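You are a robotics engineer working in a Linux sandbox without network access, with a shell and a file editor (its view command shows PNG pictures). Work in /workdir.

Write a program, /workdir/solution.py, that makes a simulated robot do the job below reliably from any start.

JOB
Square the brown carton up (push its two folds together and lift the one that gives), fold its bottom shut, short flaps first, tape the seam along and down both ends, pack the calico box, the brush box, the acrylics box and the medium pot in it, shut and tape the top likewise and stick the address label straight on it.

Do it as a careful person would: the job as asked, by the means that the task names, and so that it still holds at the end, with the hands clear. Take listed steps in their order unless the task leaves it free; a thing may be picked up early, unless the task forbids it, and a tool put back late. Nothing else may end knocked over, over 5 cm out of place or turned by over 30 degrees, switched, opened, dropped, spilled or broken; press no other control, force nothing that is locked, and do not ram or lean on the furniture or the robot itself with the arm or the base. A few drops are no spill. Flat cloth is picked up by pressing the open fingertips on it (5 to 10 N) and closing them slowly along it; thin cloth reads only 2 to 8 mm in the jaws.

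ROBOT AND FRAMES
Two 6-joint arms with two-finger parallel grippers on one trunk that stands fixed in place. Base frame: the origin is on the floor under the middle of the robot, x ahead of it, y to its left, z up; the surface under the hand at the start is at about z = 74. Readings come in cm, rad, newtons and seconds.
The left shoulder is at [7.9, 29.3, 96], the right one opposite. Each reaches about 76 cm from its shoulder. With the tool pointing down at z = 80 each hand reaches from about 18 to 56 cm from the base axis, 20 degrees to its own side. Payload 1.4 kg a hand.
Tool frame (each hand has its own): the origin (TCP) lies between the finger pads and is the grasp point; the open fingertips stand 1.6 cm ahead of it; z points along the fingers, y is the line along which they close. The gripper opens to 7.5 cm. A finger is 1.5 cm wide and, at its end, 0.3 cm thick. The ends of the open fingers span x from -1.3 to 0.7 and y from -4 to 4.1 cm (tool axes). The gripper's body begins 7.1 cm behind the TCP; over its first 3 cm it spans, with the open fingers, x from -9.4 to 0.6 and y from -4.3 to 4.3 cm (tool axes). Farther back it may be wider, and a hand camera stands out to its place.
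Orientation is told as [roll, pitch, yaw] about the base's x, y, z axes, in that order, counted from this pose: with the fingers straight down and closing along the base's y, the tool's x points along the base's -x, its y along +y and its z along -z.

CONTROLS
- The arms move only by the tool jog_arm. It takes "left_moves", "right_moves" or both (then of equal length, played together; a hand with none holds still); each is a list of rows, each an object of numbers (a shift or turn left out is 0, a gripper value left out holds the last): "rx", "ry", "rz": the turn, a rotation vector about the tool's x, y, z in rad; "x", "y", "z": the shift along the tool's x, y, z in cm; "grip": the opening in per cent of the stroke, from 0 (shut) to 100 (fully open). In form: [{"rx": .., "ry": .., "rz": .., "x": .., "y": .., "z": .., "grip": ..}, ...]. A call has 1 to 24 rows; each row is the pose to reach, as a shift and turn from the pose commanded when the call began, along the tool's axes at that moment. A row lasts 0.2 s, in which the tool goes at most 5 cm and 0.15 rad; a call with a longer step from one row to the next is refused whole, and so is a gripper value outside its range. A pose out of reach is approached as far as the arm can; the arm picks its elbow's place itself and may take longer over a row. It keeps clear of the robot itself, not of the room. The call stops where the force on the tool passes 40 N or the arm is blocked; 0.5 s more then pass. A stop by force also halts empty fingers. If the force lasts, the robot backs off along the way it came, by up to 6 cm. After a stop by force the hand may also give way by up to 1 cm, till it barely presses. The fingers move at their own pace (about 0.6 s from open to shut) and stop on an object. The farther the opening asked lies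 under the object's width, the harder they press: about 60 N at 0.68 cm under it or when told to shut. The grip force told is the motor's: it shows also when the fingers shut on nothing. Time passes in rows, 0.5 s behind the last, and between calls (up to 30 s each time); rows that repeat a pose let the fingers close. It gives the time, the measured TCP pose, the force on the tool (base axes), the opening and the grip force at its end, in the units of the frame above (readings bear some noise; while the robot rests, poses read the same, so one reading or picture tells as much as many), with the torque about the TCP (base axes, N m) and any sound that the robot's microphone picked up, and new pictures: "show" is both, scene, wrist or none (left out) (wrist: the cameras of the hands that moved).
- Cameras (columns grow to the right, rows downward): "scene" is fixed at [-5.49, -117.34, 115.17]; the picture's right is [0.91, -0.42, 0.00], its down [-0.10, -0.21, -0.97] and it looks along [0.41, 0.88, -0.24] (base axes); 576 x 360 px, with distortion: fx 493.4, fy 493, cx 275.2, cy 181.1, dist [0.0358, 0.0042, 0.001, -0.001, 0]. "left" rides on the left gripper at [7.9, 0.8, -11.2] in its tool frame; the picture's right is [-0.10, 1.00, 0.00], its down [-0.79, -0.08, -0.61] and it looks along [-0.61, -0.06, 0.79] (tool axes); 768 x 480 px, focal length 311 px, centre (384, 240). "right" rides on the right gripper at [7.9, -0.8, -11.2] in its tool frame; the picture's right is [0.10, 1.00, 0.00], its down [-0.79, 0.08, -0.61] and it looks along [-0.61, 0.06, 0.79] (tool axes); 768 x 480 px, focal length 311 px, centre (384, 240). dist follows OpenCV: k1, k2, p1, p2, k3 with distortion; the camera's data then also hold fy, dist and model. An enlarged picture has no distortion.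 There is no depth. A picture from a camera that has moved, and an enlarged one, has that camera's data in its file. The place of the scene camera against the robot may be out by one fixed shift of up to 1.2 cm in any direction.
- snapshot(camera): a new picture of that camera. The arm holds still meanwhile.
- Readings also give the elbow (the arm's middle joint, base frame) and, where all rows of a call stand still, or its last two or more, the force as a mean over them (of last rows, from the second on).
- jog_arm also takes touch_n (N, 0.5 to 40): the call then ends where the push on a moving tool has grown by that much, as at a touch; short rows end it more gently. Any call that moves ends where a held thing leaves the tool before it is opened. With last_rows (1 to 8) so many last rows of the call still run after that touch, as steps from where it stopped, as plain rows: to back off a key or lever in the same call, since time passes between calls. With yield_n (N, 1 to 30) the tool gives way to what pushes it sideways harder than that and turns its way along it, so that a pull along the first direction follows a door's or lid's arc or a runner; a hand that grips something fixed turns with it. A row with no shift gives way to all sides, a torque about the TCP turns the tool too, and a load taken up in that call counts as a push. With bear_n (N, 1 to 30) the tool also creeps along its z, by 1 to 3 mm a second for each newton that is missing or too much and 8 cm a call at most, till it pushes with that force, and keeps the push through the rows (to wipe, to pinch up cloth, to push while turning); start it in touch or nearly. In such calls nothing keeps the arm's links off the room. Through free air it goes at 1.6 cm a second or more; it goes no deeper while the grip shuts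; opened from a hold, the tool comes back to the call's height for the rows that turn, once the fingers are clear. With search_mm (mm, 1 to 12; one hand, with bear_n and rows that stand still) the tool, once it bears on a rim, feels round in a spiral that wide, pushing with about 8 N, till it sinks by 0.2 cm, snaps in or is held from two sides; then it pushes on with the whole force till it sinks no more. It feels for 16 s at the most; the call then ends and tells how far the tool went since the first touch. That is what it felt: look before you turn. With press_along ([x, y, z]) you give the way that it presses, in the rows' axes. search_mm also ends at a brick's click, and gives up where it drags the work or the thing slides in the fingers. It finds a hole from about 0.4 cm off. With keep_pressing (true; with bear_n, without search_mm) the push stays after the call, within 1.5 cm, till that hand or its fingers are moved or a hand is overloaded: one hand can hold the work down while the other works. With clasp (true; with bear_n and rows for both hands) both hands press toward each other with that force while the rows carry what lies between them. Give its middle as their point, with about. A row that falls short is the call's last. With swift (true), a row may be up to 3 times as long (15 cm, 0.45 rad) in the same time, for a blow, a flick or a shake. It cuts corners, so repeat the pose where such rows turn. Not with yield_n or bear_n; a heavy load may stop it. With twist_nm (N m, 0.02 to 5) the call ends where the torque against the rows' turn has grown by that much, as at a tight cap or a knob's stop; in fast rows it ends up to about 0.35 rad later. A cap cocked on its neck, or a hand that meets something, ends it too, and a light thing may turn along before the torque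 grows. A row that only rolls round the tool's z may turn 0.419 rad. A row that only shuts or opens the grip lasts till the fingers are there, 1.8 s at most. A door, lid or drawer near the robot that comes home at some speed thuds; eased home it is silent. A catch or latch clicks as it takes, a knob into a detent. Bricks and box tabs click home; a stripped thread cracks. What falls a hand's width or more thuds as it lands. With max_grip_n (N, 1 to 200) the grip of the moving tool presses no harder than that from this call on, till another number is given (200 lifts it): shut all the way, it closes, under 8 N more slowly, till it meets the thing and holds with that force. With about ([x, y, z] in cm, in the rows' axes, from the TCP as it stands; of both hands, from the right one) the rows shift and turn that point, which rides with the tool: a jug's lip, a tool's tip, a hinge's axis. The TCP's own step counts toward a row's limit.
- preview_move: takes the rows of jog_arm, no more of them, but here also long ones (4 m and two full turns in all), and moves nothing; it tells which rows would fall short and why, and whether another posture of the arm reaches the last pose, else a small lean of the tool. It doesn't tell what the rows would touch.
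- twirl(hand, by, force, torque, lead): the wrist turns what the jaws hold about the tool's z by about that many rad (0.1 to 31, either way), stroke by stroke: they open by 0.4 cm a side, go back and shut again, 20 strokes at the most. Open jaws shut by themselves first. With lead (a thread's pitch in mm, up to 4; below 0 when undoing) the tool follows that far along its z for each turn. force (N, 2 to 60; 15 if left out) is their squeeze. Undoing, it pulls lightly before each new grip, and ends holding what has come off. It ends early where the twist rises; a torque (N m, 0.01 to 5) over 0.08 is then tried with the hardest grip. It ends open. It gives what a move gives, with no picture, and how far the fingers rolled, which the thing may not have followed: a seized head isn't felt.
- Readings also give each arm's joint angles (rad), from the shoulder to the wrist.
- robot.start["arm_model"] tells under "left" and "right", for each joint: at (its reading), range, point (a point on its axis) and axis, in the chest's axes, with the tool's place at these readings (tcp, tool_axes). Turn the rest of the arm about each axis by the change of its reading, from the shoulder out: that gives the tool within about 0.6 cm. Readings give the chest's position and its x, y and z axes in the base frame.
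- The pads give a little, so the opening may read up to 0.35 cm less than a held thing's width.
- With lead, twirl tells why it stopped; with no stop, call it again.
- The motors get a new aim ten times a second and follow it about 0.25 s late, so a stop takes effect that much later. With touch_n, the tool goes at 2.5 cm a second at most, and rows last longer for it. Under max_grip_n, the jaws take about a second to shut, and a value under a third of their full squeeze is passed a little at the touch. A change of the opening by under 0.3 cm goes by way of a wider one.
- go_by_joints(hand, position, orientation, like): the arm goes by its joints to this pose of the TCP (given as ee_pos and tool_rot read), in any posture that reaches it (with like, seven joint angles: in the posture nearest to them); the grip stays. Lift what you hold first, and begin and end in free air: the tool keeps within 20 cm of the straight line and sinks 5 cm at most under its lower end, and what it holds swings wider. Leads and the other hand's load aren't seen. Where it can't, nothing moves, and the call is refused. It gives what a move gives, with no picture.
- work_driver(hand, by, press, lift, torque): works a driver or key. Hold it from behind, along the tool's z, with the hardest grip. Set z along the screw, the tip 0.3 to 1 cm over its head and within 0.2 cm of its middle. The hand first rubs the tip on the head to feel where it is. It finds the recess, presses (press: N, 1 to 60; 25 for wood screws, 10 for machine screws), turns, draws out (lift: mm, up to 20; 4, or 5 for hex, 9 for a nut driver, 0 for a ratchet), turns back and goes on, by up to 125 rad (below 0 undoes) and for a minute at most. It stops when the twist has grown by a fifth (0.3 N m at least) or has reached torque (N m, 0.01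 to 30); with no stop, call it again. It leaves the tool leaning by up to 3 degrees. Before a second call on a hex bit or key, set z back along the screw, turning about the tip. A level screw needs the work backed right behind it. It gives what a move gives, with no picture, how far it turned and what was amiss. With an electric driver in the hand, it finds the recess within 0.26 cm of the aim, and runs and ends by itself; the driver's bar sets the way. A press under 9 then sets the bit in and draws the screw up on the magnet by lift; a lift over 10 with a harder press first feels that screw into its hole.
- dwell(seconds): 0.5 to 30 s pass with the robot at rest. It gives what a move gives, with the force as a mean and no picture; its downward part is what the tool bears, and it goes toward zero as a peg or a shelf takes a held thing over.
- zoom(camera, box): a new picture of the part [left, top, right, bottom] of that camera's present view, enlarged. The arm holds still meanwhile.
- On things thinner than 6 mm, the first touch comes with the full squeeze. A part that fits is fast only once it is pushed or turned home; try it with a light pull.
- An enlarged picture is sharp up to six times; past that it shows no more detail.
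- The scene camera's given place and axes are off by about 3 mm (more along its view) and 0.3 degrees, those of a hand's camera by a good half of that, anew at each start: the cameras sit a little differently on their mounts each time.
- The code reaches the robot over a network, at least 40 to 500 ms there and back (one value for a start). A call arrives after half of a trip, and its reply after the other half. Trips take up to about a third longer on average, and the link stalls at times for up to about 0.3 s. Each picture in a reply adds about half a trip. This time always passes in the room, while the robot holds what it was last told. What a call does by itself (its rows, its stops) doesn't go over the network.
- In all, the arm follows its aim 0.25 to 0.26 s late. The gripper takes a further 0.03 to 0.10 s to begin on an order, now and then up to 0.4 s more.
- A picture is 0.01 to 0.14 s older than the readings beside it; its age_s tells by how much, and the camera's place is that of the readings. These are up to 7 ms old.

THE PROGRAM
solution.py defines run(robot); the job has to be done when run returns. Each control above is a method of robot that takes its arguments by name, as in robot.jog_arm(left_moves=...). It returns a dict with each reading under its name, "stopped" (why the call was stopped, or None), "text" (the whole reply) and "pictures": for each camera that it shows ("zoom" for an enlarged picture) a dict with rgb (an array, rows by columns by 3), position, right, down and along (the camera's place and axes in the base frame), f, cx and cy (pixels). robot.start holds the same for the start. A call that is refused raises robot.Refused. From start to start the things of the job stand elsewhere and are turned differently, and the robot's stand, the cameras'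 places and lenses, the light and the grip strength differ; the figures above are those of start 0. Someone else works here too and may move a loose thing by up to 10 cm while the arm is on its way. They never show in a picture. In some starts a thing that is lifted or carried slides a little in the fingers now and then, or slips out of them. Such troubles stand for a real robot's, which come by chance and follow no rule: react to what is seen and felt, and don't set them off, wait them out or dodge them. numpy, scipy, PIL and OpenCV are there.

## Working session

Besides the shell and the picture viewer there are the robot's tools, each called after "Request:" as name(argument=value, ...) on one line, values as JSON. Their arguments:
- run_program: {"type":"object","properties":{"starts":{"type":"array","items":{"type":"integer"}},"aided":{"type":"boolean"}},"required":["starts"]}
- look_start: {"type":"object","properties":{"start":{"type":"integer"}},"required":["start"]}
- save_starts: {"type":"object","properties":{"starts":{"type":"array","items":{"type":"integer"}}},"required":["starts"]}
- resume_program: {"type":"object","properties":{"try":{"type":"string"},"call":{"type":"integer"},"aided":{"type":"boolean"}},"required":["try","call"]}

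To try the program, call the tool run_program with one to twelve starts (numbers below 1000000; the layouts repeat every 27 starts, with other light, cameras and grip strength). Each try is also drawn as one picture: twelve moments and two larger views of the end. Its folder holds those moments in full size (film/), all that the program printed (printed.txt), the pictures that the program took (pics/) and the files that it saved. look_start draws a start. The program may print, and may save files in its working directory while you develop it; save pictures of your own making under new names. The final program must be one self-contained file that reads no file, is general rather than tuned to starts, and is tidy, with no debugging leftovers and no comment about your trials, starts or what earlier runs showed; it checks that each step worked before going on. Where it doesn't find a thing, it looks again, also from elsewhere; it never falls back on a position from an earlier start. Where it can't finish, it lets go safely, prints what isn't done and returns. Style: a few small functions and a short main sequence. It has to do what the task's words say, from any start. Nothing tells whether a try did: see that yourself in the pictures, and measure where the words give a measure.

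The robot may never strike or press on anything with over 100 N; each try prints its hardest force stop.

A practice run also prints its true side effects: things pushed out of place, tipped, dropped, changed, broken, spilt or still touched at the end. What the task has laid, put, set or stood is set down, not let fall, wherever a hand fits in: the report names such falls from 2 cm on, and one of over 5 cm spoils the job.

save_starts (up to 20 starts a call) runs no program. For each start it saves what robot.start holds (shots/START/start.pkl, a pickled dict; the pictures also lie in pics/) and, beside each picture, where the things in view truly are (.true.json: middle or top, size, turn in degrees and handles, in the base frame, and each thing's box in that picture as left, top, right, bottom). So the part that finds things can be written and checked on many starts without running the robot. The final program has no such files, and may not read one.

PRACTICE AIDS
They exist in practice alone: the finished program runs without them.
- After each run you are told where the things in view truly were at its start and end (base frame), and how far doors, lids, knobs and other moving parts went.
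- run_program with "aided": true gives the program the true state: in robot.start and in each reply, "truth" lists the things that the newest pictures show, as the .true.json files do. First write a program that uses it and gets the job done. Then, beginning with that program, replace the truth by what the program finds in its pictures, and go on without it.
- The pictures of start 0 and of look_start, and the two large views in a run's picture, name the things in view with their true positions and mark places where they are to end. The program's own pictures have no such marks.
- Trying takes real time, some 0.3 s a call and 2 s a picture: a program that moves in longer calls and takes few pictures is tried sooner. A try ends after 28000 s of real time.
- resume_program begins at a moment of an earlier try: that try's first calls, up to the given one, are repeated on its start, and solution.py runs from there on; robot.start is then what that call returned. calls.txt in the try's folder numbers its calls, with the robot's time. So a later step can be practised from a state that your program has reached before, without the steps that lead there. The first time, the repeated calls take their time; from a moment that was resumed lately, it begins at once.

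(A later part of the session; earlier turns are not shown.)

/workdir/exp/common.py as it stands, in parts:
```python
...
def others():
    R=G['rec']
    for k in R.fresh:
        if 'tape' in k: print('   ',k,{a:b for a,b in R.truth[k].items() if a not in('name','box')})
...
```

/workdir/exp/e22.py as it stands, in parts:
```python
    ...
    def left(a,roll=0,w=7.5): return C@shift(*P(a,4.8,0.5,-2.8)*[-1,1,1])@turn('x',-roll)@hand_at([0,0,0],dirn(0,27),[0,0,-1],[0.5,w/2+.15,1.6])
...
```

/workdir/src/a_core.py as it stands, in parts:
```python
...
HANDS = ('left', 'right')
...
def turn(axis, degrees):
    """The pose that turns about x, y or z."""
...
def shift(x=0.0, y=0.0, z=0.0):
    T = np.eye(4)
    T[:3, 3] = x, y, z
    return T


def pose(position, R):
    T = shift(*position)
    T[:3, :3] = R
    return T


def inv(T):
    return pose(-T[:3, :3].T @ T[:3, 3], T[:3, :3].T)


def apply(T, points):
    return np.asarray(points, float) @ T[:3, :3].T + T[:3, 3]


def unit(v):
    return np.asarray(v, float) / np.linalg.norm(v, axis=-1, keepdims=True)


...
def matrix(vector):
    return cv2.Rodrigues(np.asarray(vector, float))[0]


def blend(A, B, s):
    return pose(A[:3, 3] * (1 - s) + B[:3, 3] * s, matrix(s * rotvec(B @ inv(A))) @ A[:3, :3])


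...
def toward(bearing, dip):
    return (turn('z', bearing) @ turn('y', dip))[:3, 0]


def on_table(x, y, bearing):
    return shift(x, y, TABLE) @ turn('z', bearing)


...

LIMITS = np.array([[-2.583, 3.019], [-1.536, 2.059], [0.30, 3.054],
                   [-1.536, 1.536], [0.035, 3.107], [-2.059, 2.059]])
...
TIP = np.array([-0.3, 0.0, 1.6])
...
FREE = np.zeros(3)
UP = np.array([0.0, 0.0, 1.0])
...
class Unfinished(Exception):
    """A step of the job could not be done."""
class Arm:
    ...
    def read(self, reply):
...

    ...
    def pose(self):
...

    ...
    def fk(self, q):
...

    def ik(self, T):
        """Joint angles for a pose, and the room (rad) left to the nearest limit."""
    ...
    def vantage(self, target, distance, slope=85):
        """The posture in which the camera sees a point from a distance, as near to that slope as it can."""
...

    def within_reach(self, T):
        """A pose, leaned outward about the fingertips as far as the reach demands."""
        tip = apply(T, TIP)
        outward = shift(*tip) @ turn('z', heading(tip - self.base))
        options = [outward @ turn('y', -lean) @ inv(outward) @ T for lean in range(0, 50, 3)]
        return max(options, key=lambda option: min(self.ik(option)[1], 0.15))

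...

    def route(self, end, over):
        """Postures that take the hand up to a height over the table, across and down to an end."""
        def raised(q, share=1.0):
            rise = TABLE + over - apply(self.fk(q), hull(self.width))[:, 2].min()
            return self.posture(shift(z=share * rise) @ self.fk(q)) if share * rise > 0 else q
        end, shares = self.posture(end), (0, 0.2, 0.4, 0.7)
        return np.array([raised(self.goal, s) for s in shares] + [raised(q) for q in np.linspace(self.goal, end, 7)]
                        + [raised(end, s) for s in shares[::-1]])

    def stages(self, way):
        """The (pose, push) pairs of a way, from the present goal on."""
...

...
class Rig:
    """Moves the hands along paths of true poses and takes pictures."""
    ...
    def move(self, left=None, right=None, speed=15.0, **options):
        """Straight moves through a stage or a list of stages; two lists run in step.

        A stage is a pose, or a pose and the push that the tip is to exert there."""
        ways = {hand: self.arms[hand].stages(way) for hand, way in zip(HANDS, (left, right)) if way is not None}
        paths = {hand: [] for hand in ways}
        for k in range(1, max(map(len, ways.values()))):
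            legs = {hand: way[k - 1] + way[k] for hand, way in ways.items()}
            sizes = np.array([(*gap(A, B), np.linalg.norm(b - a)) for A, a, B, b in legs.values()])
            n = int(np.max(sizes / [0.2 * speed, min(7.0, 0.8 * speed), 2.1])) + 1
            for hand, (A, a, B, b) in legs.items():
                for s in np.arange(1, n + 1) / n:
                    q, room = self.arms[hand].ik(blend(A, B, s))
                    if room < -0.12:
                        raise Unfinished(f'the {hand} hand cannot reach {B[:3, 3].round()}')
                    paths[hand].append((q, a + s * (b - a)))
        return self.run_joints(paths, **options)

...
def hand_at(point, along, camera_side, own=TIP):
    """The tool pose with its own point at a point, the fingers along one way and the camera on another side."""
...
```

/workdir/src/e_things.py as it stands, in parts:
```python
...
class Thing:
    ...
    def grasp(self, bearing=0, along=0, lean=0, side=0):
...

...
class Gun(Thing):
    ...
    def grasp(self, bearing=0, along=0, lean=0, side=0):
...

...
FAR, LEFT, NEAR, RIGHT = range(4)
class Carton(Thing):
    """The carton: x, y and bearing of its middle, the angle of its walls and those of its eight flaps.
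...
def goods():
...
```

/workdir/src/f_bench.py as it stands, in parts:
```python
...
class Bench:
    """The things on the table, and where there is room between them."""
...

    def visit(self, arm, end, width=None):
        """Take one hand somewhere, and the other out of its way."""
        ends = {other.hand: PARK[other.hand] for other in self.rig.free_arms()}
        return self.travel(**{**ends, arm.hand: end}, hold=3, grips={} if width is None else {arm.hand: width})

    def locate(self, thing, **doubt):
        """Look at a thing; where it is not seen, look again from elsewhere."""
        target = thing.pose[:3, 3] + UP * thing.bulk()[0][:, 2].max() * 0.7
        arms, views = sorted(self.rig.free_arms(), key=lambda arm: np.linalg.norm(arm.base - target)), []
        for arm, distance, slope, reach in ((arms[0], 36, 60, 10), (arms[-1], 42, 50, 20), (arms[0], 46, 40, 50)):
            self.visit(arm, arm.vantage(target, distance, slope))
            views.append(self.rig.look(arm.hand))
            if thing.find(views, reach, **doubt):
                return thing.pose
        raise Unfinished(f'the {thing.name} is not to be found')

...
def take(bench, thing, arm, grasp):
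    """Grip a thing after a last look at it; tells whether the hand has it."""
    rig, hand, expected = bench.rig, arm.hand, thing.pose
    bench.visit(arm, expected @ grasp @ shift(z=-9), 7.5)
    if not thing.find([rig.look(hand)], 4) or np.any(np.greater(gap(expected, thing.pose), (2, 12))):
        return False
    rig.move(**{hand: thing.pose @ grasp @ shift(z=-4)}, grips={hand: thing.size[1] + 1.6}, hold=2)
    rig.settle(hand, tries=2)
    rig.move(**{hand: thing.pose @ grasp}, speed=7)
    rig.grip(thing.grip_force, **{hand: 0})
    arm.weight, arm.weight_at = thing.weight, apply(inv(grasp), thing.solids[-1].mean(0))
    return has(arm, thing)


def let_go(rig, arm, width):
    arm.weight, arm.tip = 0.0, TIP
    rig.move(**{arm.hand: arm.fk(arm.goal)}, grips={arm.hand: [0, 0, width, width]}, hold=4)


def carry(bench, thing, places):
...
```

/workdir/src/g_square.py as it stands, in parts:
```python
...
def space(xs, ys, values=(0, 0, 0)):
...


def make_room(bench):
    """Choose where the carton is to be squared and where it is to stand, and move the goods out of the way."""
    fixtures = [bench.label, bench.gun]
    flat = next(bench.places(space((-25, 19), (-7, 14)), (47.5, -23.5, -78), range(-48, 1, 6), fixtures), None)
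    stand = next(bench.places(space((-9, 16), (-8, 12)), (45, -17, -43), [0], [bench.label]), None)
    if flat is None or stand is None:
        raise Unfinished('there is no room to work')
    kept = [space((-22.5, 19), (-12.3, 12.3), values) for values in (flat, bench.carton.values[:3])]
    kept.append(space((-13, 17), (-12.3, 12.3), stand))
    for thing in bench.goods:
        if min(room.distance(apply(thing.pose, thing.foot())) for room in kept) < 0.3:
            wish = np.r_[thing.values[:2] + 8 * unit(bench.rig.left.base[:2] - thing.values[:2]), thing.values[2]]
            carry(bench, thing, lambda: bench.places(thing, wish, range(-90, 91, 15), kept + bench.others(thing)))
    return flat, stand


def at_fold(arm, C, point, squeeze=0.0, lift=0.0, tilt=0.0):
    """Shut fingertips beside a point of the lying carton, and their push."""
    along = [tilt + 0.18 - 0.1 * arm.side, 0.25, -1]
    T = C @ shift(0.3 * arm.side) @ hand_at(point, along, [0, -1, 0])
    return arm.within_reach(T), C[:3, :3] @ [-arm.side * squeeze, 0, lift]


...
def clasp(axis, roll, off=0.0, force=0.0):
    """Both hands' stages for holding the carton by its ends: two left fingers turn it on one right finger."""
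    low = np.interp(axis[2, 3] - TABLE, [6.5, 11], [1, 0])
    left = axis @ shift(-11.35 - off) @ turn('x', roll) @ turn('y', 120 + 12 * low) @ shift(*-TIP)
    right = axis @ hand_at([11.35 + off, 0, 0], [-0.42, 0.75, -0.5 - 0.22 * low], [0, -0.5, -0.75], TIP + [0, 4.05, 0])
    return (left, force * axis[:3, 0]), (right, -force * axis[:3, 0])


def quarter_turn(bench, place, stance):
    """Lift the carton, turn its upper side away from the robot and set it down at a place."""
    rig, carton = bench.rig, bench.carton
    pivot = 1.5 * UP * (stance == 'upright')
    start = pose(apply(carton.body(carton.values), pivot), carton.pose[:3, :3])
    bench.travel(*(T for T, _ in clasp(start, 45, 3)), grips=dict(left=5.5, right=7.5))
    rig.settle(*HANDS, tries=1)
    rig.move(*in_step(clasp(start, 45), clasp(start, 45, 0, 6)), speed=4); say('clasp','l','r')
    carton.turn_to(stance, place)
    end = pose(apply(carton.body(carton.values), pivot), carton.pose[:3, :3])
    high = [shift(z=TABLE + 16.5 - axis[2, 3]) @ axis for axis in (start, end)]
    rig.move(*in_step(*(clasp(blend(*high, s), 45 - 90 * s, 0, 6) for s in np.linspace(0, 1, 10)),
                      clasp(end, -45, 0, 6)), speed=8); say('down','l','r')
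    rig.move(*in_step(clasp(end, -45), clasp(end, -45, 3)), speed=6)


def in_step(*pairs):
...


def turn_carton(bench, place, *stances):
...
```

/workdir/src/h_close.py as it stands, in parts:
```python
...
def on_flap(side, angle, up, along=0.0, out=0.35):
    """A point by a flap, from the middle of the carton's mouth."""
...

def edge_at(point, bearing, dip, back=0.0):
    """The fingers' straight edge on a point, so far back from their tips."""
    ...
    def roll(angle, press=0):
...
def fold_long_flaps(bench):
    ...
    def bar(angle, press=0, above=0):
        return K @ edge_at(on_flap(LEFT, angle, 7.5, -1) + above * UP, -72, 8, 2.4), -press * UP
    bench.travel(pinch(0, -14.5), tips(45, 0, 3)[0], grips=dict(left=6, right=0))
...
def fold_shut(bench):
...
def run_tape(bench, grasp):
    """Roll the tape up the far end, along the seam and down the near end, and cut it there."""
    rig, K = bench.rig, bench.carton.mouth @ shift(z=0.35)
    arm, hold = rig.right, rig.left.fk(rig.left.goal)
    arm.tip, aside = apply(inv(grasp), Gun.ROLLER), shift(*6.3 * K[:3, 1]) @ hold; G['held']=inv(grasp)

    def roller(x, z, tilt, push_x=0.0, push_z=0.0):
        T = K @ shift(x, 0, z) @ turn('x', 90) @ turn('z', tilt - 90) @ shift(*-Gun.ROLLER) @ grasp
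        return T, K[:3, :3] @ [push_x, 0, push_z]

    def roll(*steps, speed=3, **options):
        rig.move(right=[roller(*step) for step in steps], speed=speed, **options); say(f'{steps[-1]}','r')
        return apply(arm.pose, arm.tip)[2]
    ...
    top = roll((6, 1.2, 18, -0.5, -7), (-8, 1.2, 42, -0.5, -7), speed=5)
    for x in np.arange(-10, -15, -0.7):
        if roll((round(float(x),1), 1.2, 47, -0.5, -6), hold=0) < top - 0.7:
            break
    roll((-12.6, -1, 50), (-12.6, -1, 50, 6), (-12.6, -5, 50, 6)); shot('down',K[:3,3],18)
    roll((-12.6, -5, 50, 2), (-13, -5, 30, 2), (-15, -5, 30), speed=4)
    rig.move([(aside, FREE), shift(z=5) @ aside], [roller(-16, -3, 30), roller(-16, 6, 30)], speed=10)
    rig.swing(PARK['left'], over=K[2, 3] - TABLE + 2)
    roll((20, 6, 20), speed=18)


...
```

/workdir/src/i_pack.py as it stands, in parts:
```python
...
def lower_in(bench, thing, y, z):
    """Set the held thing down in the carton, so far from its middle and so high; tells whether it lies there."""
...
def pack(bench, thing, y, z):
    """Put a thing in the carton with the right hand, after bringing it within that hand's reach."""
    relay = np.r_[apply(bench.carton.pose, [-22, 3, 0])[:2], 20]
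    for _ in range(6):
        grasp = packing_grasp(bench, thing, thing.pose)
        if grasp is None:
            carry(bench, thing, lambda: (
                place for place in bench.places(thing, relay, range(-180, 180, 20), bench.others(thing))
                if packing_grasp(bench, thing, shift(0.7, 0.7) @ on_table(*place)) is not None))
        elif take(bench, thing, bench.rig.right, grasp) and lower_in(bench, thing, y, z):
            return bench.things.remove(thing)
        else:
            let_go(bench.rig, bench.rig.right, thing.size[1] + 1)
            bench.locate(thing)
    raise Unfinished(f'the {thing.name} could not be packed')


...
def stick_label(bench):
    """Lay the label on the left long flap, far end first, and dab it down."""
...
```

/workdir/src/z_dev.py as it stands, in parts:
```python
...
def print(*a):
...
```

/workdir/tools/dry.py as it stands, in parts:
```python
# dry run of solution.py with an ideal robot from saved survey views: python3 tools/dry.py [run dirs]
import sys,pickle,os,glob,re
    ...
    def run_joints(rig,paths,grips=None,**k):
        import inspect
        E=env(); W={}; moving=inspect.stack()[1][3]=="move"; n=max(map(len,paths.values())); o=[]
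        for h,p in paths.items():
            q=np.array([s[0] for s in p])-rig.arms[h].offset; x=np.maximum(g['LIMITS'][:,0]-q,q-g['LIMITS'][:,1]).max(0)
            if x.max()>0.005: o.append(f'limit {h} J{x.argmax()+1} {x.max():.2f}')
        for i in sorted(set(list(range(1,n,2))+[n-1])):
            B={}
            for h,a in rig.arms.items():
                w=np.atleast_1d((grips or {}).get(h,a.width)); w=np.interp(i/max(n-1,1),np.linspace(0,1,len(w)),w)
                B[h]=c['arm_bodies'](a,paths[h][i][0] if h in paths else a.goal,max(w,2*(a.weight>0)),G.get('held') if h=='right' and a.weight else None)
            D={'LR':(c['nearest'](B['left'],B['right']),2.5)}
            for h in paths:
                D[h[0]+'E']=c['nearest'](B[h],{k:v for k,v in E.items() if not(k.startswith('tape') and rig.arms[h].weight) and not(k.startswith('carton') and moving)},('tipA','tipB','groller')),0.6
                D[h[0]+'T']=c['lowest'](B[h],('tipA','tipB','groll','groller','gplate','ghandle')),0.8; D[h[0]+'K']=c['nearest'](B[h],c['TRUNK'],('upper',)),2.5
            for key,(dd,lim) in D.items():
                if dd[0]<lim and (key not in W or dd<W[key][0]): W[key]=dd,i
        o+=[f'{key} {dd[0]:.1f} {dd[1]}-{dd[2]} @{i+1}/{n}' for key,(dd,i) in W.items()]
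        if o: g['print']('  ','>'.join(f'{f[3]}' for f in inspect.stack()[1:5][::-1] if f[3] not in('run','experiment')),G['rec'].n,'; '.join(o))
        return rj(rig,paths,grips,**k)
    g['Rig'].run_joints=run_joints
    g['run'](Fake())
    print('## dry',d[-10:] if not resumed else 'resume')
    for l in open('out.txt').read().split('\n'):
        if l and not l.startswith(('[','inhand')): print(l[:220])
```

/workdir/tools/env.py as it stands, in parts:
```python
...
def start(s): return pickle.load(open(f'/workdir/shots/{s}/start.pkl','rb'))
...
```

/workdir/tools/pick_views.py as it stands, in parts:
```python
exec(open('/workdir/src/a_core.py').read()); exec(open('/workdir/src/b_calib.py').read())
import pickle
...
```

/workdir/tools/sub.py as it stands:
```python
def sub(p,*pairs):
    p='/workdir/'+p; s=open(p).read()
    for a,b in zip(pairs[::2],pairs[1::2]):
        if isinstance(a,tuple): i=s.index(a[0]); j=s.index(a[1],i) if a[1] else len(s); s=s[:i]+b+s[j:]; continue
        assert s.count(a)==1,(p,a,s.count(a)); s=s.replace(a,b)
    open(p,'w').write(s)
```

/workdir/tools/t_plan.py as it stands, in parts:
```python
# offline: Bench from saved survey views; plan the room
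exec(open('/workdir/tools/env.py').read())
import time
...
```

View /workdir/tmp/a.png

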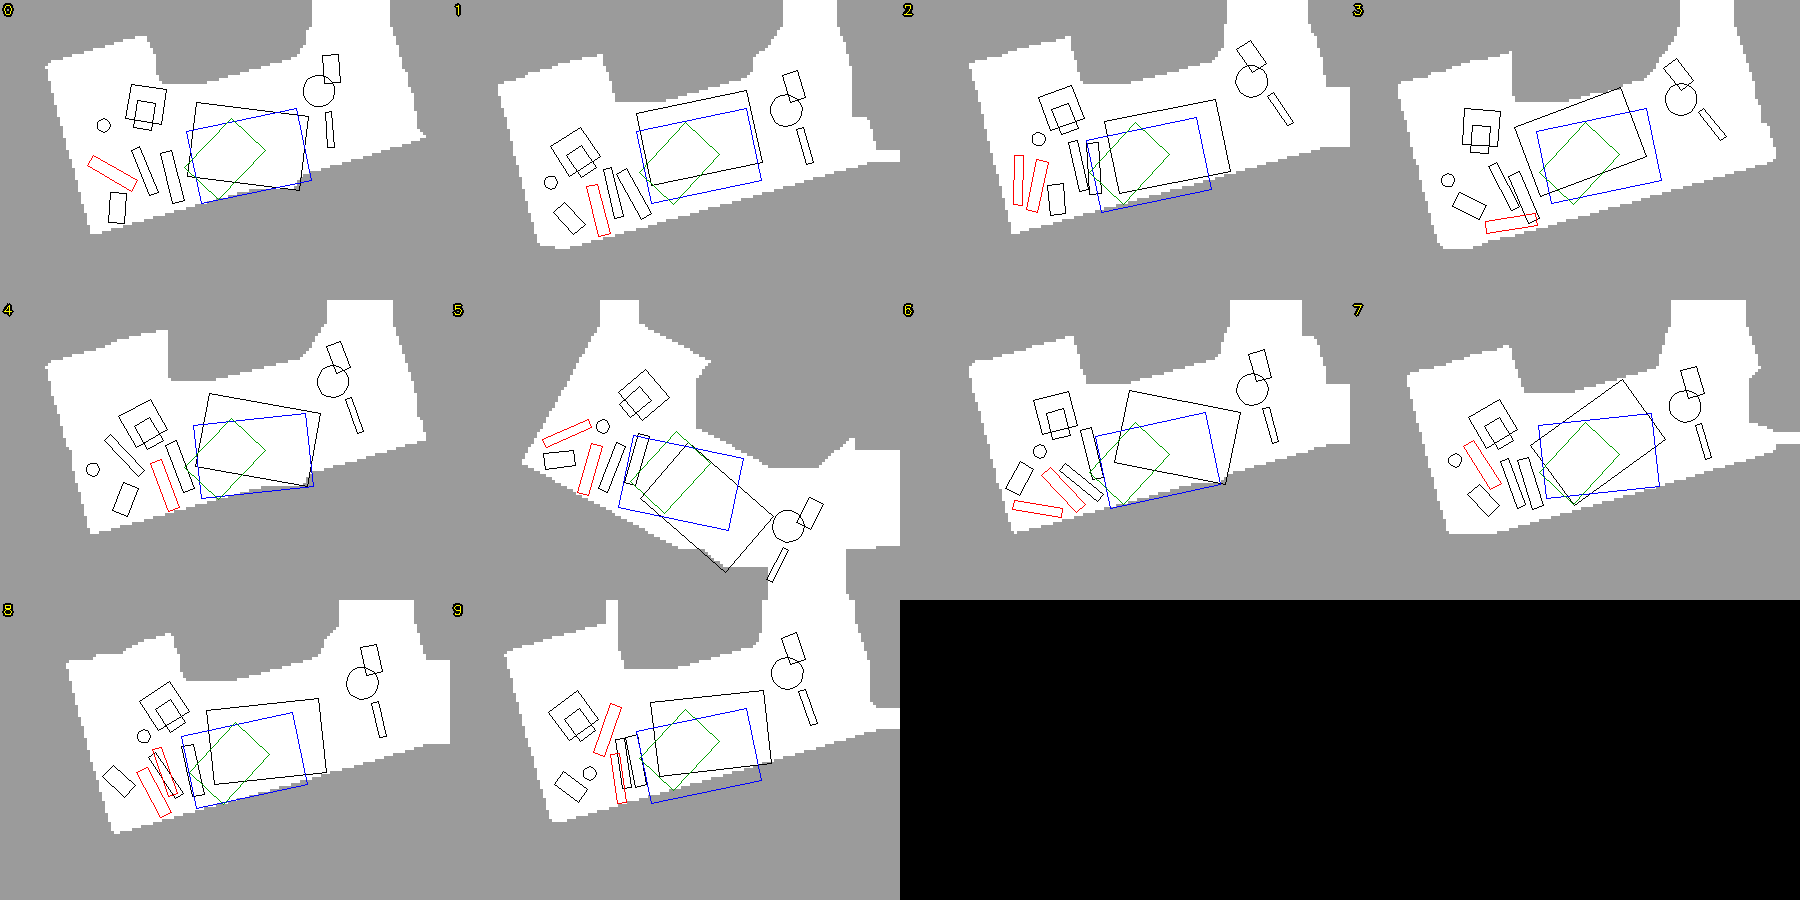

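View /workdir/start0/pics/000_scene.png

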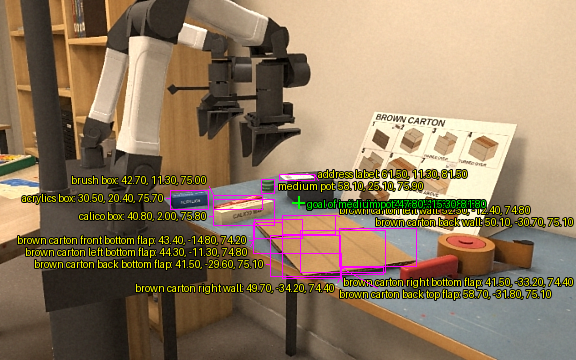

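```bash
cd /workdir && python3 - <<'E'
exec(open('tools/sub.py').read())
sub('src/g_square.py',("    low = np.interp(axis","    return (left, force"),'''    left = axis @ shift(-11.35 - off) @ turn('x', roll) @ turn('y', 120) @ shift(*-TIP)
    right = axis @ hand_at([11.35, 0, 0], [-0.42, 0.75, -0.5], [0, -0.5, -0.75], TIP + [0, 4.05, 0])
''',"space((-9, 16), (-8, 12))","space((-6, 16), (-7, 12))",
"grips=dict(left=5.5, right=7.5))\n","grips=dict(left=5.5, right=1))\n",
"rig.move(*in_step(clasp(start, 45), clasp(start, 45, 0, 6)), speed=4)","rig.move(*in_step(clasp(start, 45), clasp(start, 45, 0, 6)), speed=4, grips=dict(right=[1, 7.5, 7.5]))",
"rig.move(*in_step(clasp(end, -45), clasp(end, -45, 3)), speed=6)","rig.move(*in_step(clasp(end, -45), clasp(end, -45, 3)), speed=6, grips=dict(right=[7.5, 7.5, 1]))")
E
./go end runs/061_start0/ck_square.pkl
```

```text
06:09:31
## dry resume
-- stand
-- ready
   <lambda>>fold_shut>fold_short_flaps>move 83 LR 2.3 j5-elbow @5/5
EXC Unfinished('the left hand cannot reach [ 49. -14. 101.]') experiment:1532 > steps:1531 > <lambda>:1525 > fold_shut:1200 > fold_long_flaps:1191 > move:323
end 106 calls 121 s real 3 cpu 3
```

```bash
cd /workdir && cat exp/e31.py; cat > tmp/t1.py <<'E'
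exec(open('/workdir/tools/env.py').read())
class R: start=start(0)
rig=Rig(R)
for place in [(42.4,-17.8,-43),(45,-17,-43),(46.5,-15.5,-43)]:
  for rim in (17.2,9.95):
    K=on_table(*place)@shift(z=rim)
    def bar(angle, press=0, above=0,b=-72,d=8):
        return K @ edge_at(on_flap(LEFT, angle, 7.5, -1) + above * UP, b, d, 2.4)
    print(place,rim,[ (q.round(2).tolist(),round(r,2)) for q,r in [rig.left.ik(bar(*a)) for a in [(33,0,3),(90,)]]])
E
python3 tmp/t1.py
```

```text
def experiment(rig,S):
    C=S['C']; L,R=rig.left,rig.right; at=[47,-17,93]; H=17.2
    def Q(s,a,x,r=6,o=0.35): u,z=onflap(a,r,o); return np.array([x,s*(7.5+u),H+z])
    def jaws(s,a,r,x,o,h=0,p=30): return C@shift(0,7.5*s,H)@turn('x',s*a)@hand_at([x,(.17+o)*s,r],dirn(h,p),[0,0,-1],[.5,0,1.6])
    bar=lambda a,up=0: C@shift(z=up)@hand_at(Q(-1,a,3,7.5),dirn(90,14),[0,0,-1],[0.6,0,-1.6])
    right=lambda a,o=.45: C@hand_at(Q(-1,a,7,5.5,o),dirn(90,40),[0,0,-1],[.5,0,1.6])
    left=lambda a,up=0: C@shift(z=up)@hand_at(Q(1,a,1,7.5),dirn(-72,8),[0,0,-1],[.6,0,-0.8])
    pinch=lambda a,x=-7.5: jaws(1,a,4.5,x,0,0,20)
    R.push=np.zeros(3); rig.move(right=[bar(65),bar(45,1.5)]); shot('off',at,20); say('off'); C=truthK()
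    rig.move(right=[right(45,3),right(48,1)])
    rig.move(right=right(55),speed=6,hold=0); R.push=np.array([0,0,-10.]); rig.move(right=[right(a) for a in (60,70,80,90)],speed=6); say('first','r')
    rig.move(pinch(0,-15)); rig.move(pinch(0),speed=10); rig.grip(25,left=0); say('pinch','l')
    rig.move([pinch(a) for a in range(5,76,5)],speed=8,hold=10); shot('75',at,20); say('75','l','r')
    rig.move([pinch(a) for a in range(70,34,-5)],speed=8,grips=dict(left=[0.8,1.5,4])); say('open','l')
    rig.move([jaws(1,35,5,-14,0,0,20),shift(z=6)@jaws(1,10,5,-14,0,-20,15),left(33,3),left(33,1)],grips=dict(left=[4,4,1])); shot('pre',at,20); say('pre','l'); truthK()
    rig.move(left(45),speed=6,hold=0); L.push=np.array([0,0,-5.]); rig.move([left(a) for a in (50,60,70)],speed=6); say('70','l','r')
    L.push=np.array([0,0,-8.]); rig.move([left(a) for a in (80,90)],speed=6); shot('both',at,20,cams='l'); say('90','l','r')
    L.push=np.array([0,0,-16.]); R.push=np.zeros(3); rig.move([left(90)]*2,[right(90,3),right(90,10)@shift(z=-6)]); shot('held',at,20); say('held','l'); S['C0']=C; S['C']=truthK(); checkpoint('held',S)
(42.4, -17.8, -43) 17.2 [([0.61, 1.1, 0.52, 0.62, 0.22, -0.67], np.float64(0.19)), ([0.68, 1.06, 1.01, 0.03, 0.28, -0.52], np.float64(0.24))]
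(42.4, -17.8, -43) 9.95 [([0.61, 1.09, 0.85, 0.32, 0.22, -0.67], np.float64(0.19)), ([0.68, 1.19, 1.06, -0.14, 0.28, -0.52], np.float64(0.24))]
(45, -17, -43) 17.2 [([0.57, 1.25, 0.24, 0.88, 0.2, -0.79], np.float64(-0.5)), ([0.64, 1.17, 0.78, 0.24, 0.24, -0.6], np.float64(0.21))]
(45, -17, -43) 9.95 [([0.57, 1.38, 0.24, 0.75, 0.2, -0.79], np.float64(-0.06)), ([0.64, 1.28, 0.85, 0.06, 0.24, -0.6], np.float64(0.21))]
(46.5, -15.5, -43) 17.2 [([0.54, 1.24, 0.24, 1.04, 0.17, -0.94], np.float64(-0.86)), ([0.6, 1.23, 0.64, 0.41, 0.22, -0.7], np.float64(0.18))]
(46.5, -15.5, -43) 9.95 [([0.54, 1.37, 0.24, 0.91, 0.17, -0.94], np.float64(-0.4)), ([0.6, 1.32, 0.74, 0.22, 0.22, -0.7], np.float64(0.18))]
```

```bash
cd /workdir && python3 - <<'E'
exec(open('tools/sub.py').read())
sub('src/h_close.py',"        return K @ edge_at(on_flap(LEFT, angle, 7.5, -1) + above * UP, -72, 8, 2.4), -press * UP","""        bearing = np.interp(angle, [35, 80], [-50, -72])
        return K @ edge_at(on_flap(LEFT, angle, 7.5, -1) + above * UP, bearing, 8, 2.4), -press * UP""")
E
cat > tools/t_reach.py <<'E'
# reach margins (cm) of all carton-bound poses over stands
exec(open('/workdir/tools/env.py').read())
import inspect
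class R: start=start(0)
rig=Rig(R); G={}; say=shot=lambda *a,**k:None; inhand=lambda t:''
P=[]; ST=np.array([45.,-17,-43]); C0=on_table(*ST)
def rec(left=None,right=None,**k):
    f=[s for s in inspect.stack()[1:4] if s[3] not in('travel','roll')][0]
    for h,w in zip(HANDS,(left,right)):
        if w is None: continue
        for s in w if isinstance(w,list) else [w]:
            T=s[0] if isinstance(s,tuple) else s
            if np.ndim(T)==2: P.append((h,f'{f[3][-9:]}:{f[2]}',inv(C0)@T)); rig.arms[h].goal=rig.arms[h].motors=rig.arms[h].sent=rig.arms[h].ik(T)[0]
rig.move=rig.swing=rec; rig.settle=rig.grip=rig.look=lambda *a,**k:None
b=Bench.__new__(Bench); b.rig=rig; b.carton=c=Carton(); b.gun=Gun(); b.things=[c]; b.locate=c.find=lambda *a,**k:None; c.values[:4]=*ST,90
has=lambda *a:True; _p=print; print=lambda *a:None
quarter_turn(b,ST,'bottom up'); fold_shut(b); run_tape(b,b.gun.grasp(180,0,20)); turn_carton(b,ST,'lying','upright')
g=goods(); lower_in(b,g[0],-3.7,.75); lower_in(b,g[2],3.2,.75); fold_shut(b); run_tape(b,b.gun.grasp(180,0,20))
peel_label=lambda b:hand_at(FREE,toward(0,15),toward(90,0)); stick_label(b); print=_p
def margin(arm,T):
    q,r=arm.ik(T); m=np.minimum(q-LIMITS[:,0],LIMITS[:,1]-q)*20
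    e=q[2]-.2402; m[2]=min(51.6-np.sqrt(26.4**2+25.22**2+2*26.4*25.22*(np.cos(e)+max(0,min(m)/20-r)/3)),(3.054-q[2])*20)
    return m.min(),m.argmin()+1
def worst(v,n=3):
    C=on_table(*v); W={}
    for h,t,T in P:
        m,j=margin(rig.arms[h],C@T); k=h[0]+' '+t
        if k not in W or m<W[k][0]: W[k]=m,j
    return '; '.join(f'{m:.1f} J{j} {k}' for k,(m,j) in sorted(W.items(),key=lambda e:e[1])[:n])
if __name__=='__main__':
  for v in eval(sys.argv[1]): print(v,worst(v,int(sys.argv[2])))
E
python3 tools/t_reach.py "[(x,y,p) for p in (-36,-43) for x,y in((42,-14),(45,-17),(44,-12),(47,-17),(46,-12))]" 5
```

```text
(42, -14, -36) 2.6 J4 r lower_in:16; 3.0 J3 r rter_turn:141; 3.1 J3 r run_tape:128; 3.8 J4 r lower_in:20; 3.8 J4 r lower_in:24
(45, -17, -36) -3.6 J4 r rter_turn:141; -0.6 J4 r rter_turn:135; -0.6 J4 r rter_turn:137; -0.6 J4 r rter_turn:143; -0.1 J3 r run_tape:128
(44, -12, -36) 0.9 J4 r lower_in:16; 1.8 J3 r rter_turn:141; 2.1 J3 r run_tape:128; 2.2 J4 r lower_in:20; 2.2 J4 r lower_in:24
(47, -17, -36) -3.1 J4 r rter_turn:141; -1.9 J3 r rter_turn:135; -1.9 J3 r rter_turn:137; -1.9 J3 r rter_turn:143; -1.6 J3 r run_tape:128
(46, -12, -36) -1.0 J4 r lower_in:16; -0.1 J3 r rter_turn:141; 0.5 J3 r run_tape:128; 0.6 J4 r lower_in:20; 0.6 J4 r lower_in:24
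(42, -14, -43) 0.7 J3 l run_tape:141; 1.7 J3 l run_tape:134; 2.7 J4 l ong_flaps:77; 2.8 J4 r lower_in:16; 3.9 J5 l ong_flaps:81
(45, -17, -43) -2.5 J3 l run_tape:141; -1.6 J3 l run_tape:134; 1.6 J4 r lower_in:16; 1.6 J3 l ong_flaps:81; 2.5 J3 r rter_turn:141
(44, -12, -43) -2.4 J3 l run_tape:141; -1.4 J3 l run_tape:134; 1.2 J4 r lower_in:16; 1.9 J4 l ong_flaps:77; 2.5 J4 r lower_in:20
(47, -17, -43) -4.8 J3 l run_tape:141; -3.9 J3 l run_tape:134; -0.3 J3 l ong_flaps:81; -0.0 J4 r lower_in:16; 0.7 J3 r rter_turn:141
(46, -12, -43) -4.9 J3 l run_tape:141; -4.0 J3 l run_tape:134; -0.5 J4 r lower_in:16; 1.0 J4 r lower_in:20; 1.0 J4 r lower_in:24
```

```bash
cd /workdir && python3 - <<'E'
exec(open('tools/sub.py').read())
sub('src/h_close.py',"shift(*6.3 * K[:3, 1]) @ hold;","K @ edge_at([1, 5.8, 0], -50, 8, 2.4);")
E
python3 tools/t_reach.py "[(x,y,p) for p in (-40,-43) for x,y in((40,-14),(42,-17),(43,-14),(45,-17),(44,-12),(47,-17),(46,-12))]" 4
```

```text
(40, -14, -40) 3.3 J4 l ong_flaps:77; 3.6 J4 r lower_in:16; 3.7 J4 l rter_turn:143; 4.8 J4 r lower_in:20
(42, -17, -40) 3.1 J4 r lower_in:16; 3.7 J3 r rter_turn:141; 3.7 J3 r run_tape:128; 4.3 J4 r lower_in:20
(43, -14, -40) 2.2 J4 r lower_in:16; 3.4 J4 r lower_in:20; 3.4 J4 r lower_in:24; 3.7 J4 l ong_flaps:77
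(45, -17, -40) 1.0 J3 r rter_turn:141; 1.5 J4 r lower_in:16; 1.5 J3 r run_tape:128; 1.9 J3 r rter_turn:135
(44, -12, -40) 1.1 J4 r lower_in:16; 2.4 J4 r lower_in:20; 2.4 J4 r lower_in:24; 2.6 J4 l ong_flaps:77
(47, -17, -40) -1.7 J4 r rter_turn:141; -0.2 J4 r lower_in:16; -0.0 J3 r run_tape:128; 0.1 J3 r rter_turn:135
(46, -12, -40) -0.7 J4 r lower_in:16; 0.8 J4 r lower_in:20; 0.8 J4 r lower_in:24; 1.9 J3 r rter_turn:141
(40, -14, -43) 2.4 J4 l ong_flaps:77; 3.7 J4 r lower_in:16; 4.0 J4 l ong_flaps:78; 4.3 J5 l ong_flaps:81
(42, -17, -43) 3.2 J4 r lower_in:16; 4.3 J3 l ong_flaps:81; 4.4 J3 l run_tape:134; 4.4 J4 r lower_in:20
(43, -14, -43) 2.3 J4 r lower_in:16; 2.9 J4 l ong_flaps:77; 3.5 J4 r lower_in:20; 3.5 J4 r lower_in:24
(45, -17, -43) 1.6 J4 r lower_in:16; 1.6 J3 l ong_flaps:81; 1.7 J3 l run_tape:134; 2.5 J3 r rter_turn:141
(44, -12, -43) 1.2 J4 r lower_in:16; 1.9 J4 l ong_flaps:77; 2.5 J4 r lower_in:20; 2.5 J4 r lower_in:24
(47, -17, -43) -0.3 J3 l ong_flaps:81; -0.2 J3 l run_tape:134; -0.0 J4 r lower_in:16; 0.7 J3 r rter_turn:141
(46, -12, -43) -0.5 J4 r lower_in:16; 1.0 J4 r lower_in:20; 1.0 J4 r lower_in:24; 1.9 J3 l ong_flaps:81
```

```bash
cd /workdir && python3 - <<'E'
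exec(open('tools/sub.py').read())
sub('src/a_core.py',("    def within_reach(self, T):","    def route"),'''    def within_reach(self, T, room=0.05):
        """A pose, turned outward about the tip as far as the reach demands."""
        tip = apply(T, self.tip)
        axis = unit(np.cross(T[:3, 2], tip - self.base))
        leans = [0] if self.ik(T)[1] > room else np.arange(0, 0.9, 0.025)
        options = {lean: pose(tip, matrix(lean * axis)) @ shift(*-tip) @ T for lean in leans}
        return options[max(leans, key=lambda lean: min(self.ik(options[lean])[1], room) - 0.5 * lean)]

    def posture(self, end):
        """The joint angles nearest to a pose, or to other joint angles, within the limits."""
        return np.clip(self.ik(self.within_reach(end))[0] if np.ndim(end) == 2 else end, *LIMITS.T + self.offset)

''',"""            for hand, (A, a, B, b) in legs.items():
                for s in np.arange(1, n + 1) / n:
                    q, room = self.arms[hand].ik(blend(A, B, s))
                    if room < -0.12:
                        raise Unfinished(f'the {hand} hand cannot reach {B[:3, 3].round()}')
                    paths[hand].append((q, a + s * (b - a)))
""","""            for (hand, (A, a, B, b)), s in itertools.product(legs.items(), np.arange(1, n + 1) / n):
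                paths[hand].append((self.arms[hand].posture(blend(A, B, s)), a + s * (b - a)))
""","[0.30, 3.054]","[0.42, 3.054]")
sub('src/g_square.py',"arm.within_reach(T)","arm.within_reach(T, 0.15)","(45, -17, -43), [0]","(43.5, -15.5, -42), [0]")
sub('tools/dry.py',"    g['Rig'].run_joints=run_joints\n","""    g['Rig'].run_joints=run_joints
    mv=g['Rig'].move
    def move(rig,left=None,right=None,**k):
        import inspect
        for h,w in zip(g['HANDS'],(left,right)):
            if w is None: continue
            a=rig.arms[h]; e=np.max([g['gap'](T@g['shift'](*a.tip),a.fk(a.posture(T))@g['shift'](*a.tip)) for T,_ in a.stages(w)[1:]],axis=0)
            if e[0]>.1 or e[1]>1: f=inspect.stack()[1]; g['print'](f'   lean {f[3]}:{f[2]} {h} {e[0]:.1f}cm {e[1]:.0f}deg')
        return mv(rig,left,right,**k)
    g['Rig'].move=move
""","not in('run','experiment')","not in('run','experiment','<lambda>','steps','move')")
E
./go end runs/061_start0/ck_square.pkl
```

```text
06:10:35
## dry resume
-- stand
-- ready
   fold_shut>fold_short_flaps 82 LR 2.3 j5-elbow @5/5
-- fold
   run_tape>roll 125 LR 0.5 tipB-gplate @10/26
   run_tape>roll 134 rK 2.4 motor-trunk @2/2
   tape_seam>swing 140 rE -0.0 gplate-carton0 @6/16
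   tape_seam>let_go 143 rE -1.0 finA-tape 0 @1/1
-- tape
   turn_carton>quarter_turn>travel>swing 155 lK 1.8 j4-beam @15/15
   turn_carton>quarter_turn 157 lK 2.4 j4-beam @2/7
-- over
   pack>carry 170 lE 0.2 finA-calic0 @2/2
   carry>let_go 171 lE 0.2 finA-calic0 @1/1
   take>visit>travel>swing 172 rE 0.1 finB-carton7 @11/11
   lean lower_in:1282 right 0.0cm 1deg
   lean lower_in:1286 right 0.0cm 1deg
   take>visit>travel>swing 190 rE 0.0 finB-carton4 @11/11
   lean lower_in:1282 right 0.0cm 1deg
   lean lower_in:1286 right 0.0cm 1deg
   pack_goods>pack>carry>swing 205 lE 0.3 j5-carton4 @6/6
   lean lower_in:1282 right 0.0cm 1deg
   lean lower_in:1286 right 0.0cm 1deg
   lean lower_in:1282 right 0.0cm 1deg
   lean lower_in:1286 right 0.0cm 1deg
-- pack
-- fold2
   run_tape>roll 281 LR 0.5 tipB-gplate @10/26
   run_tape>roll 290 rK 2.4 motor-trunk @2/2
   tape_seam>swing 296 rE 0.2 gplate-carton10 @6/16
   tape_seam>let_go 299 rE -1.0 finA-tape 0 @1/1
-- tape2
-- label
   carry>let_go 328 rE -0.8 finA-tape 1 @1/1
-- back
-- end
end 330 calls 685 s real 16 cpu 16
```

```bash
cd /workdir && python3 - <<'E'
exec(open('tools/sub.py').read())
sub('src/h_close.py',"roll((20, 6, 20), speed=18)","roll((16, 6, 25), (25, 4, 10), speed=18)")
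sub('src/i_pack.py',"bench.others(thing))\n","bench.others(thing), 3)\n")
E
./go fold runs/061_start0/ck_square.pkl nodry
```

```text
06:10:59
```

Request:
resume_program(try="061_start0", call=63, aided=true)

```text
start 0: the program ran to its end; ended at 243 s after 37 calls; force stops 0; side effects: kit gun is still touched; picture: runs/063_start0/film.png
truly, at the start (base frame, cm): brown carton middle [52.0, -15.9, 74.2], turned -97.0 degrees; calico box middle [40.8, 2.0, 75.8], turned 14.0 degrees; brown carton inside top [47.8, -15.3, 81.8], turned -97.0 degrees; brush box middle [42.7, 11.3, 75.0], turned 22.0 degrees; acrylics box middle [30.5, 20.4, 75.7], turned 176.0 degrees; medium pot middle [58.1, 25.1, 75.9], turned -75.0 degrees; address label middle [61.5, 11.3, 81.5], turned -99.0 degrees; brown carton front bottom flap middle [43.4, -14.8, 74.2], turned to 0.0 degrees (shut 90.0, open 0.0); brown carton back bottom flap middle [41.5, -29.6, 75.1], turned to 0.0 degrees (shut 90.0, open 0.0); brown carton left bottom flap middle [44.3, -11.3, 74.8], turned to 0.0 degrees (shut 90.0, open 0.0); brown carton right bottom flap middle [41.5, -33.2, 74.4], turned to -0.0 degrees (shut 90.0, open 0.0); brown carton back wall middle [50.1, -30.7, 75.1], turned to 178.0 degrees (shut 90.0, open 0.0); brown carton left wall middle [52.5, -12.4, 74.8], turned to 2.0 degrees (shut 90.0, open 0.0); brown carton right wall middle [49.7, -34.2, 74.4], turned to 2.0 degrees (shut 90.0, open 0.0); brown carton front top flap middle [60.6, -17.0, 74.2], turned to 0.0 degrees (shut 90.0, open 0.0); brown carton back top flap middle [58.7, -31.8, 75.1], turned to 0.0 degrees (shut 90.0, open 0.0)
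truly, at the end (base frame, cm): brown carton middle [36.8, -14.6, 86.4], turned -56.0 degrees; calico box middle [41.3, 5.0, 75.8], turned 15.0 degrees; brown carton inside top [43.2, -10.3, 90.6], turned -56.0 degrees; brush box middle [42.6, 11.5, 75.0], turned 21.0 degrees; acrylics box middle [30.5, 20.4, 75.7], turned 176.0 degrees; medium pot middle [58.1, 25.1, 75.9], turned -75.0 degrees; red tape gun middle [26.2, -21.8, 114.8], turned 13.0 degrees; brown carton front bottom flap middle [36.8, -14.6, 95.0], turned to 0.6 degrees (shut 90.0, open 0.0); brown carton right bottom flap middle [48.1, -17.6, 93.8], turned to 38.6 degrees (shut 90.0, open 0.0); brown carton left bottom flap middle [38.6, -3.5, 93.1], turned to 53.4 degrees (shut 90.0, open 0.0); used round brush middle [24.1, 53.8, 84.1], turned -45.0 degrees; used flat brush middle [25.1, 54.1, 84.6], turned -45.0 degrees; brown carton left wall middle [36.9, -1.0, 86.4], turned to 90.1 degrees (shut 90.0, open 0.0); brown carton right wall middle [49.4, -19.5, 86.4], turned to 90.1 degrees (shut 90.0, open 0.0); brown carton front top flap middle [36.8, -14.6, 77.8], turned to 0.3 degrees (shut 90.0, open 0.0); brown carton back bottom flap middle [50.4, -5.3, 94.8], turned to -16.5 degrees (shut 90.0, open 0.0)
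truly, parts that move: brown carton front bottom flap turns from 90 (shut) to 0 (open) degrees: 0 at the start, -4.4 to 8.9 on the way, 0.6 at the end; brown carton back bottom flap turns from 90 (shut) to 0 (open) degrees: 0 at the start, -35.3 to 0 on the way, -16.5 at the end; brown carton left bottom flap turns from 90 (shut) to 0 (open) degrees: 0 at the start, 0 to 91.2 on the way, 53.4 at the end; brown carton right bottom flap turns from 90 (shut) to 0 (open) degrees: -0 at the start, -0 to 73.7 on the way, 38.6 at the end; brown carton back wall turns from 90 (shut) to 0 (open) degrees: 178 at the start, 45 to 178 on the way, 89.9 at the end; brown carton left wall turns from 90 (shut) to 0 (open) degrees: 2 at the start, 2 to 135 on the way, 90.1 at the end; brown carton right wall turns from 90 (shut) to 0 (open) degrees: 2 at the start, 2 to 135 on the way, 90.1 at the end; brown carton front top flap turns from 90 (shut) to 0 (open) degrees: 0 at the start, 0 to 0.3 on the way, 0.3 at the end
```

```bash
cd /workdir && ./show 3 512
```

```text
06:15:01
## runs/063_start0
[67] clasp l d.5,-.2,.4 F-2,6,0 r d.7,-.3,.3 F0,-8,2 | C47.9,-15.4,74.2 y-81 t0 W92
[69] down l d-.1,.0,.0 F-5,5,2 r d.2,.4,.2 F4,-5,0 | C41.4,-21.1,86.4 y-42 t90 W90 F 0 ? 0 0
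[73] find carton  s0.91 46.1,-15.3,-42.3,90.9 1,1,2,-0 err -.4,.1,0,.7 90 F 0 0 0 0
== checkpoint stand at call 73, 178 s, real 30
[75] find tape g  s0.93 66.2,-48.4,2.7  err .1,.1,-.3 
== checkpoint ready at call 83, 197 s, real 47
[86] short l d.6,.8,.8 F-4,3,11 r d5.4,-1.7,3.7 F1,-6,10 | C42.3,-17.5,86.9 y-41 t94 W88 F 47 6 87 18
[89] roll l d.9,.2,5.3 F-6,6,15 r d7.2,-1.7,3.5 F9,-3,8 | C43.5,-18.3,88.7 y-37 t101 W87 F 56 9 91 20
[93] off | C37.3,-15.3,87.8 y-51 t96 W90 F 40 0 54 17
[96] find carton FAILED s0.21 46.1,-15.3,-42.3,90.9 80,0,80,30 err 2.9,-5.0,13.6,0.8 90 F 39 1 53 16
[98] find carton FAILED s0.20 46.1,-15.3,-42.3,90.9 80,0,80,30 err 2.9,-5.0,13.6,0.8 90 F 39 1 53 16
[100] find carton FAILED s0.14 46.1,-15.3,-42.3,90.9 80,0,80,30 err 2.9,-5.0,13.6,0.8 90 F 39 1 53 16
EXC Unfinished('the carton is not to be found') experiment:1530 > steps:1529 > <lambda>:1523 > fold_shut:1199 > locate:870
end 100 calls 243 s real 109 cpu 4
```

View /workdir/tmp/a.png

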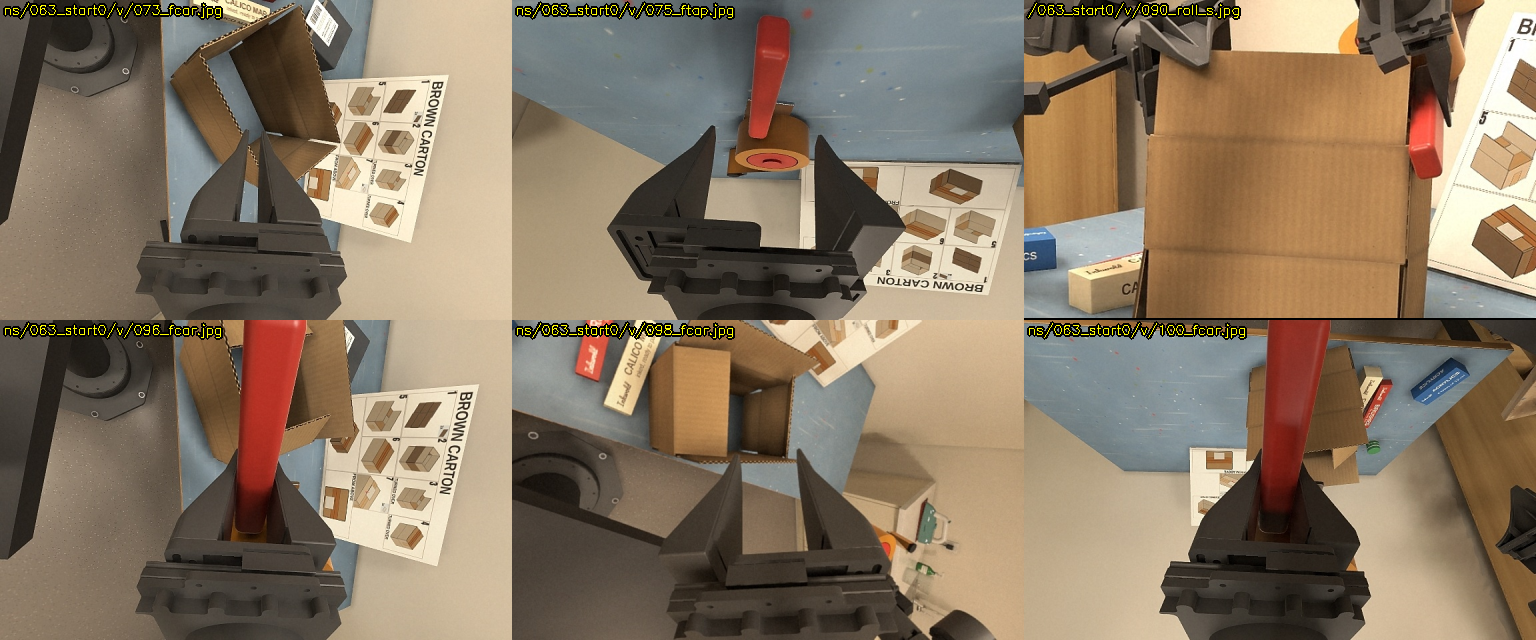

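```bash
cd /workdir && python3 - <<'E'
exec(open('tools/sub.py').read())
sub('src/f_bench.py',"""    rig.move(**{arm.hand: arm.fk(arm.goal)}, grips={arm.hand: [0, 0, width, width]}, hold=4)
""","""    rig.move(**{arm.hand: arm.fk(arm.goal)}, grips={arm.hand: [0, 0, width, width]}, hold=4)
    rig.move(**{arm.hand: arm.fk(arm.goal) @ shift(z=-5)}, hold=0)
""","self.visit(arm, arm.vantage(target, distance, slope))","self.visit(arm, arm.vantage(target, distance, slope))",
"def visit(self, arm, end, width=None):","def visit(self, arm, end, width=7.5):","grips={} if width is None else {arm.hand: width})","grips={arm.hand: width})","shift(z=-9), 7.5)","shift(z=-9))")
E
head -3 runs/063_start0/calls.txt; sed -n '72,75p' runs/063_start0/calls.txt | cut -c1-150; ./go fold runs/063_start0/ck_stand.pkl nodry
```

```text
1 3.4 s jog_arm
2 3.5 s snapshot
3 3.6 s snapshot
72 178.3 s jog_arm
73 178.3 s snapshot
74 184.4 s jog_arm
75 184.4 s snapshot
06:15:10
```

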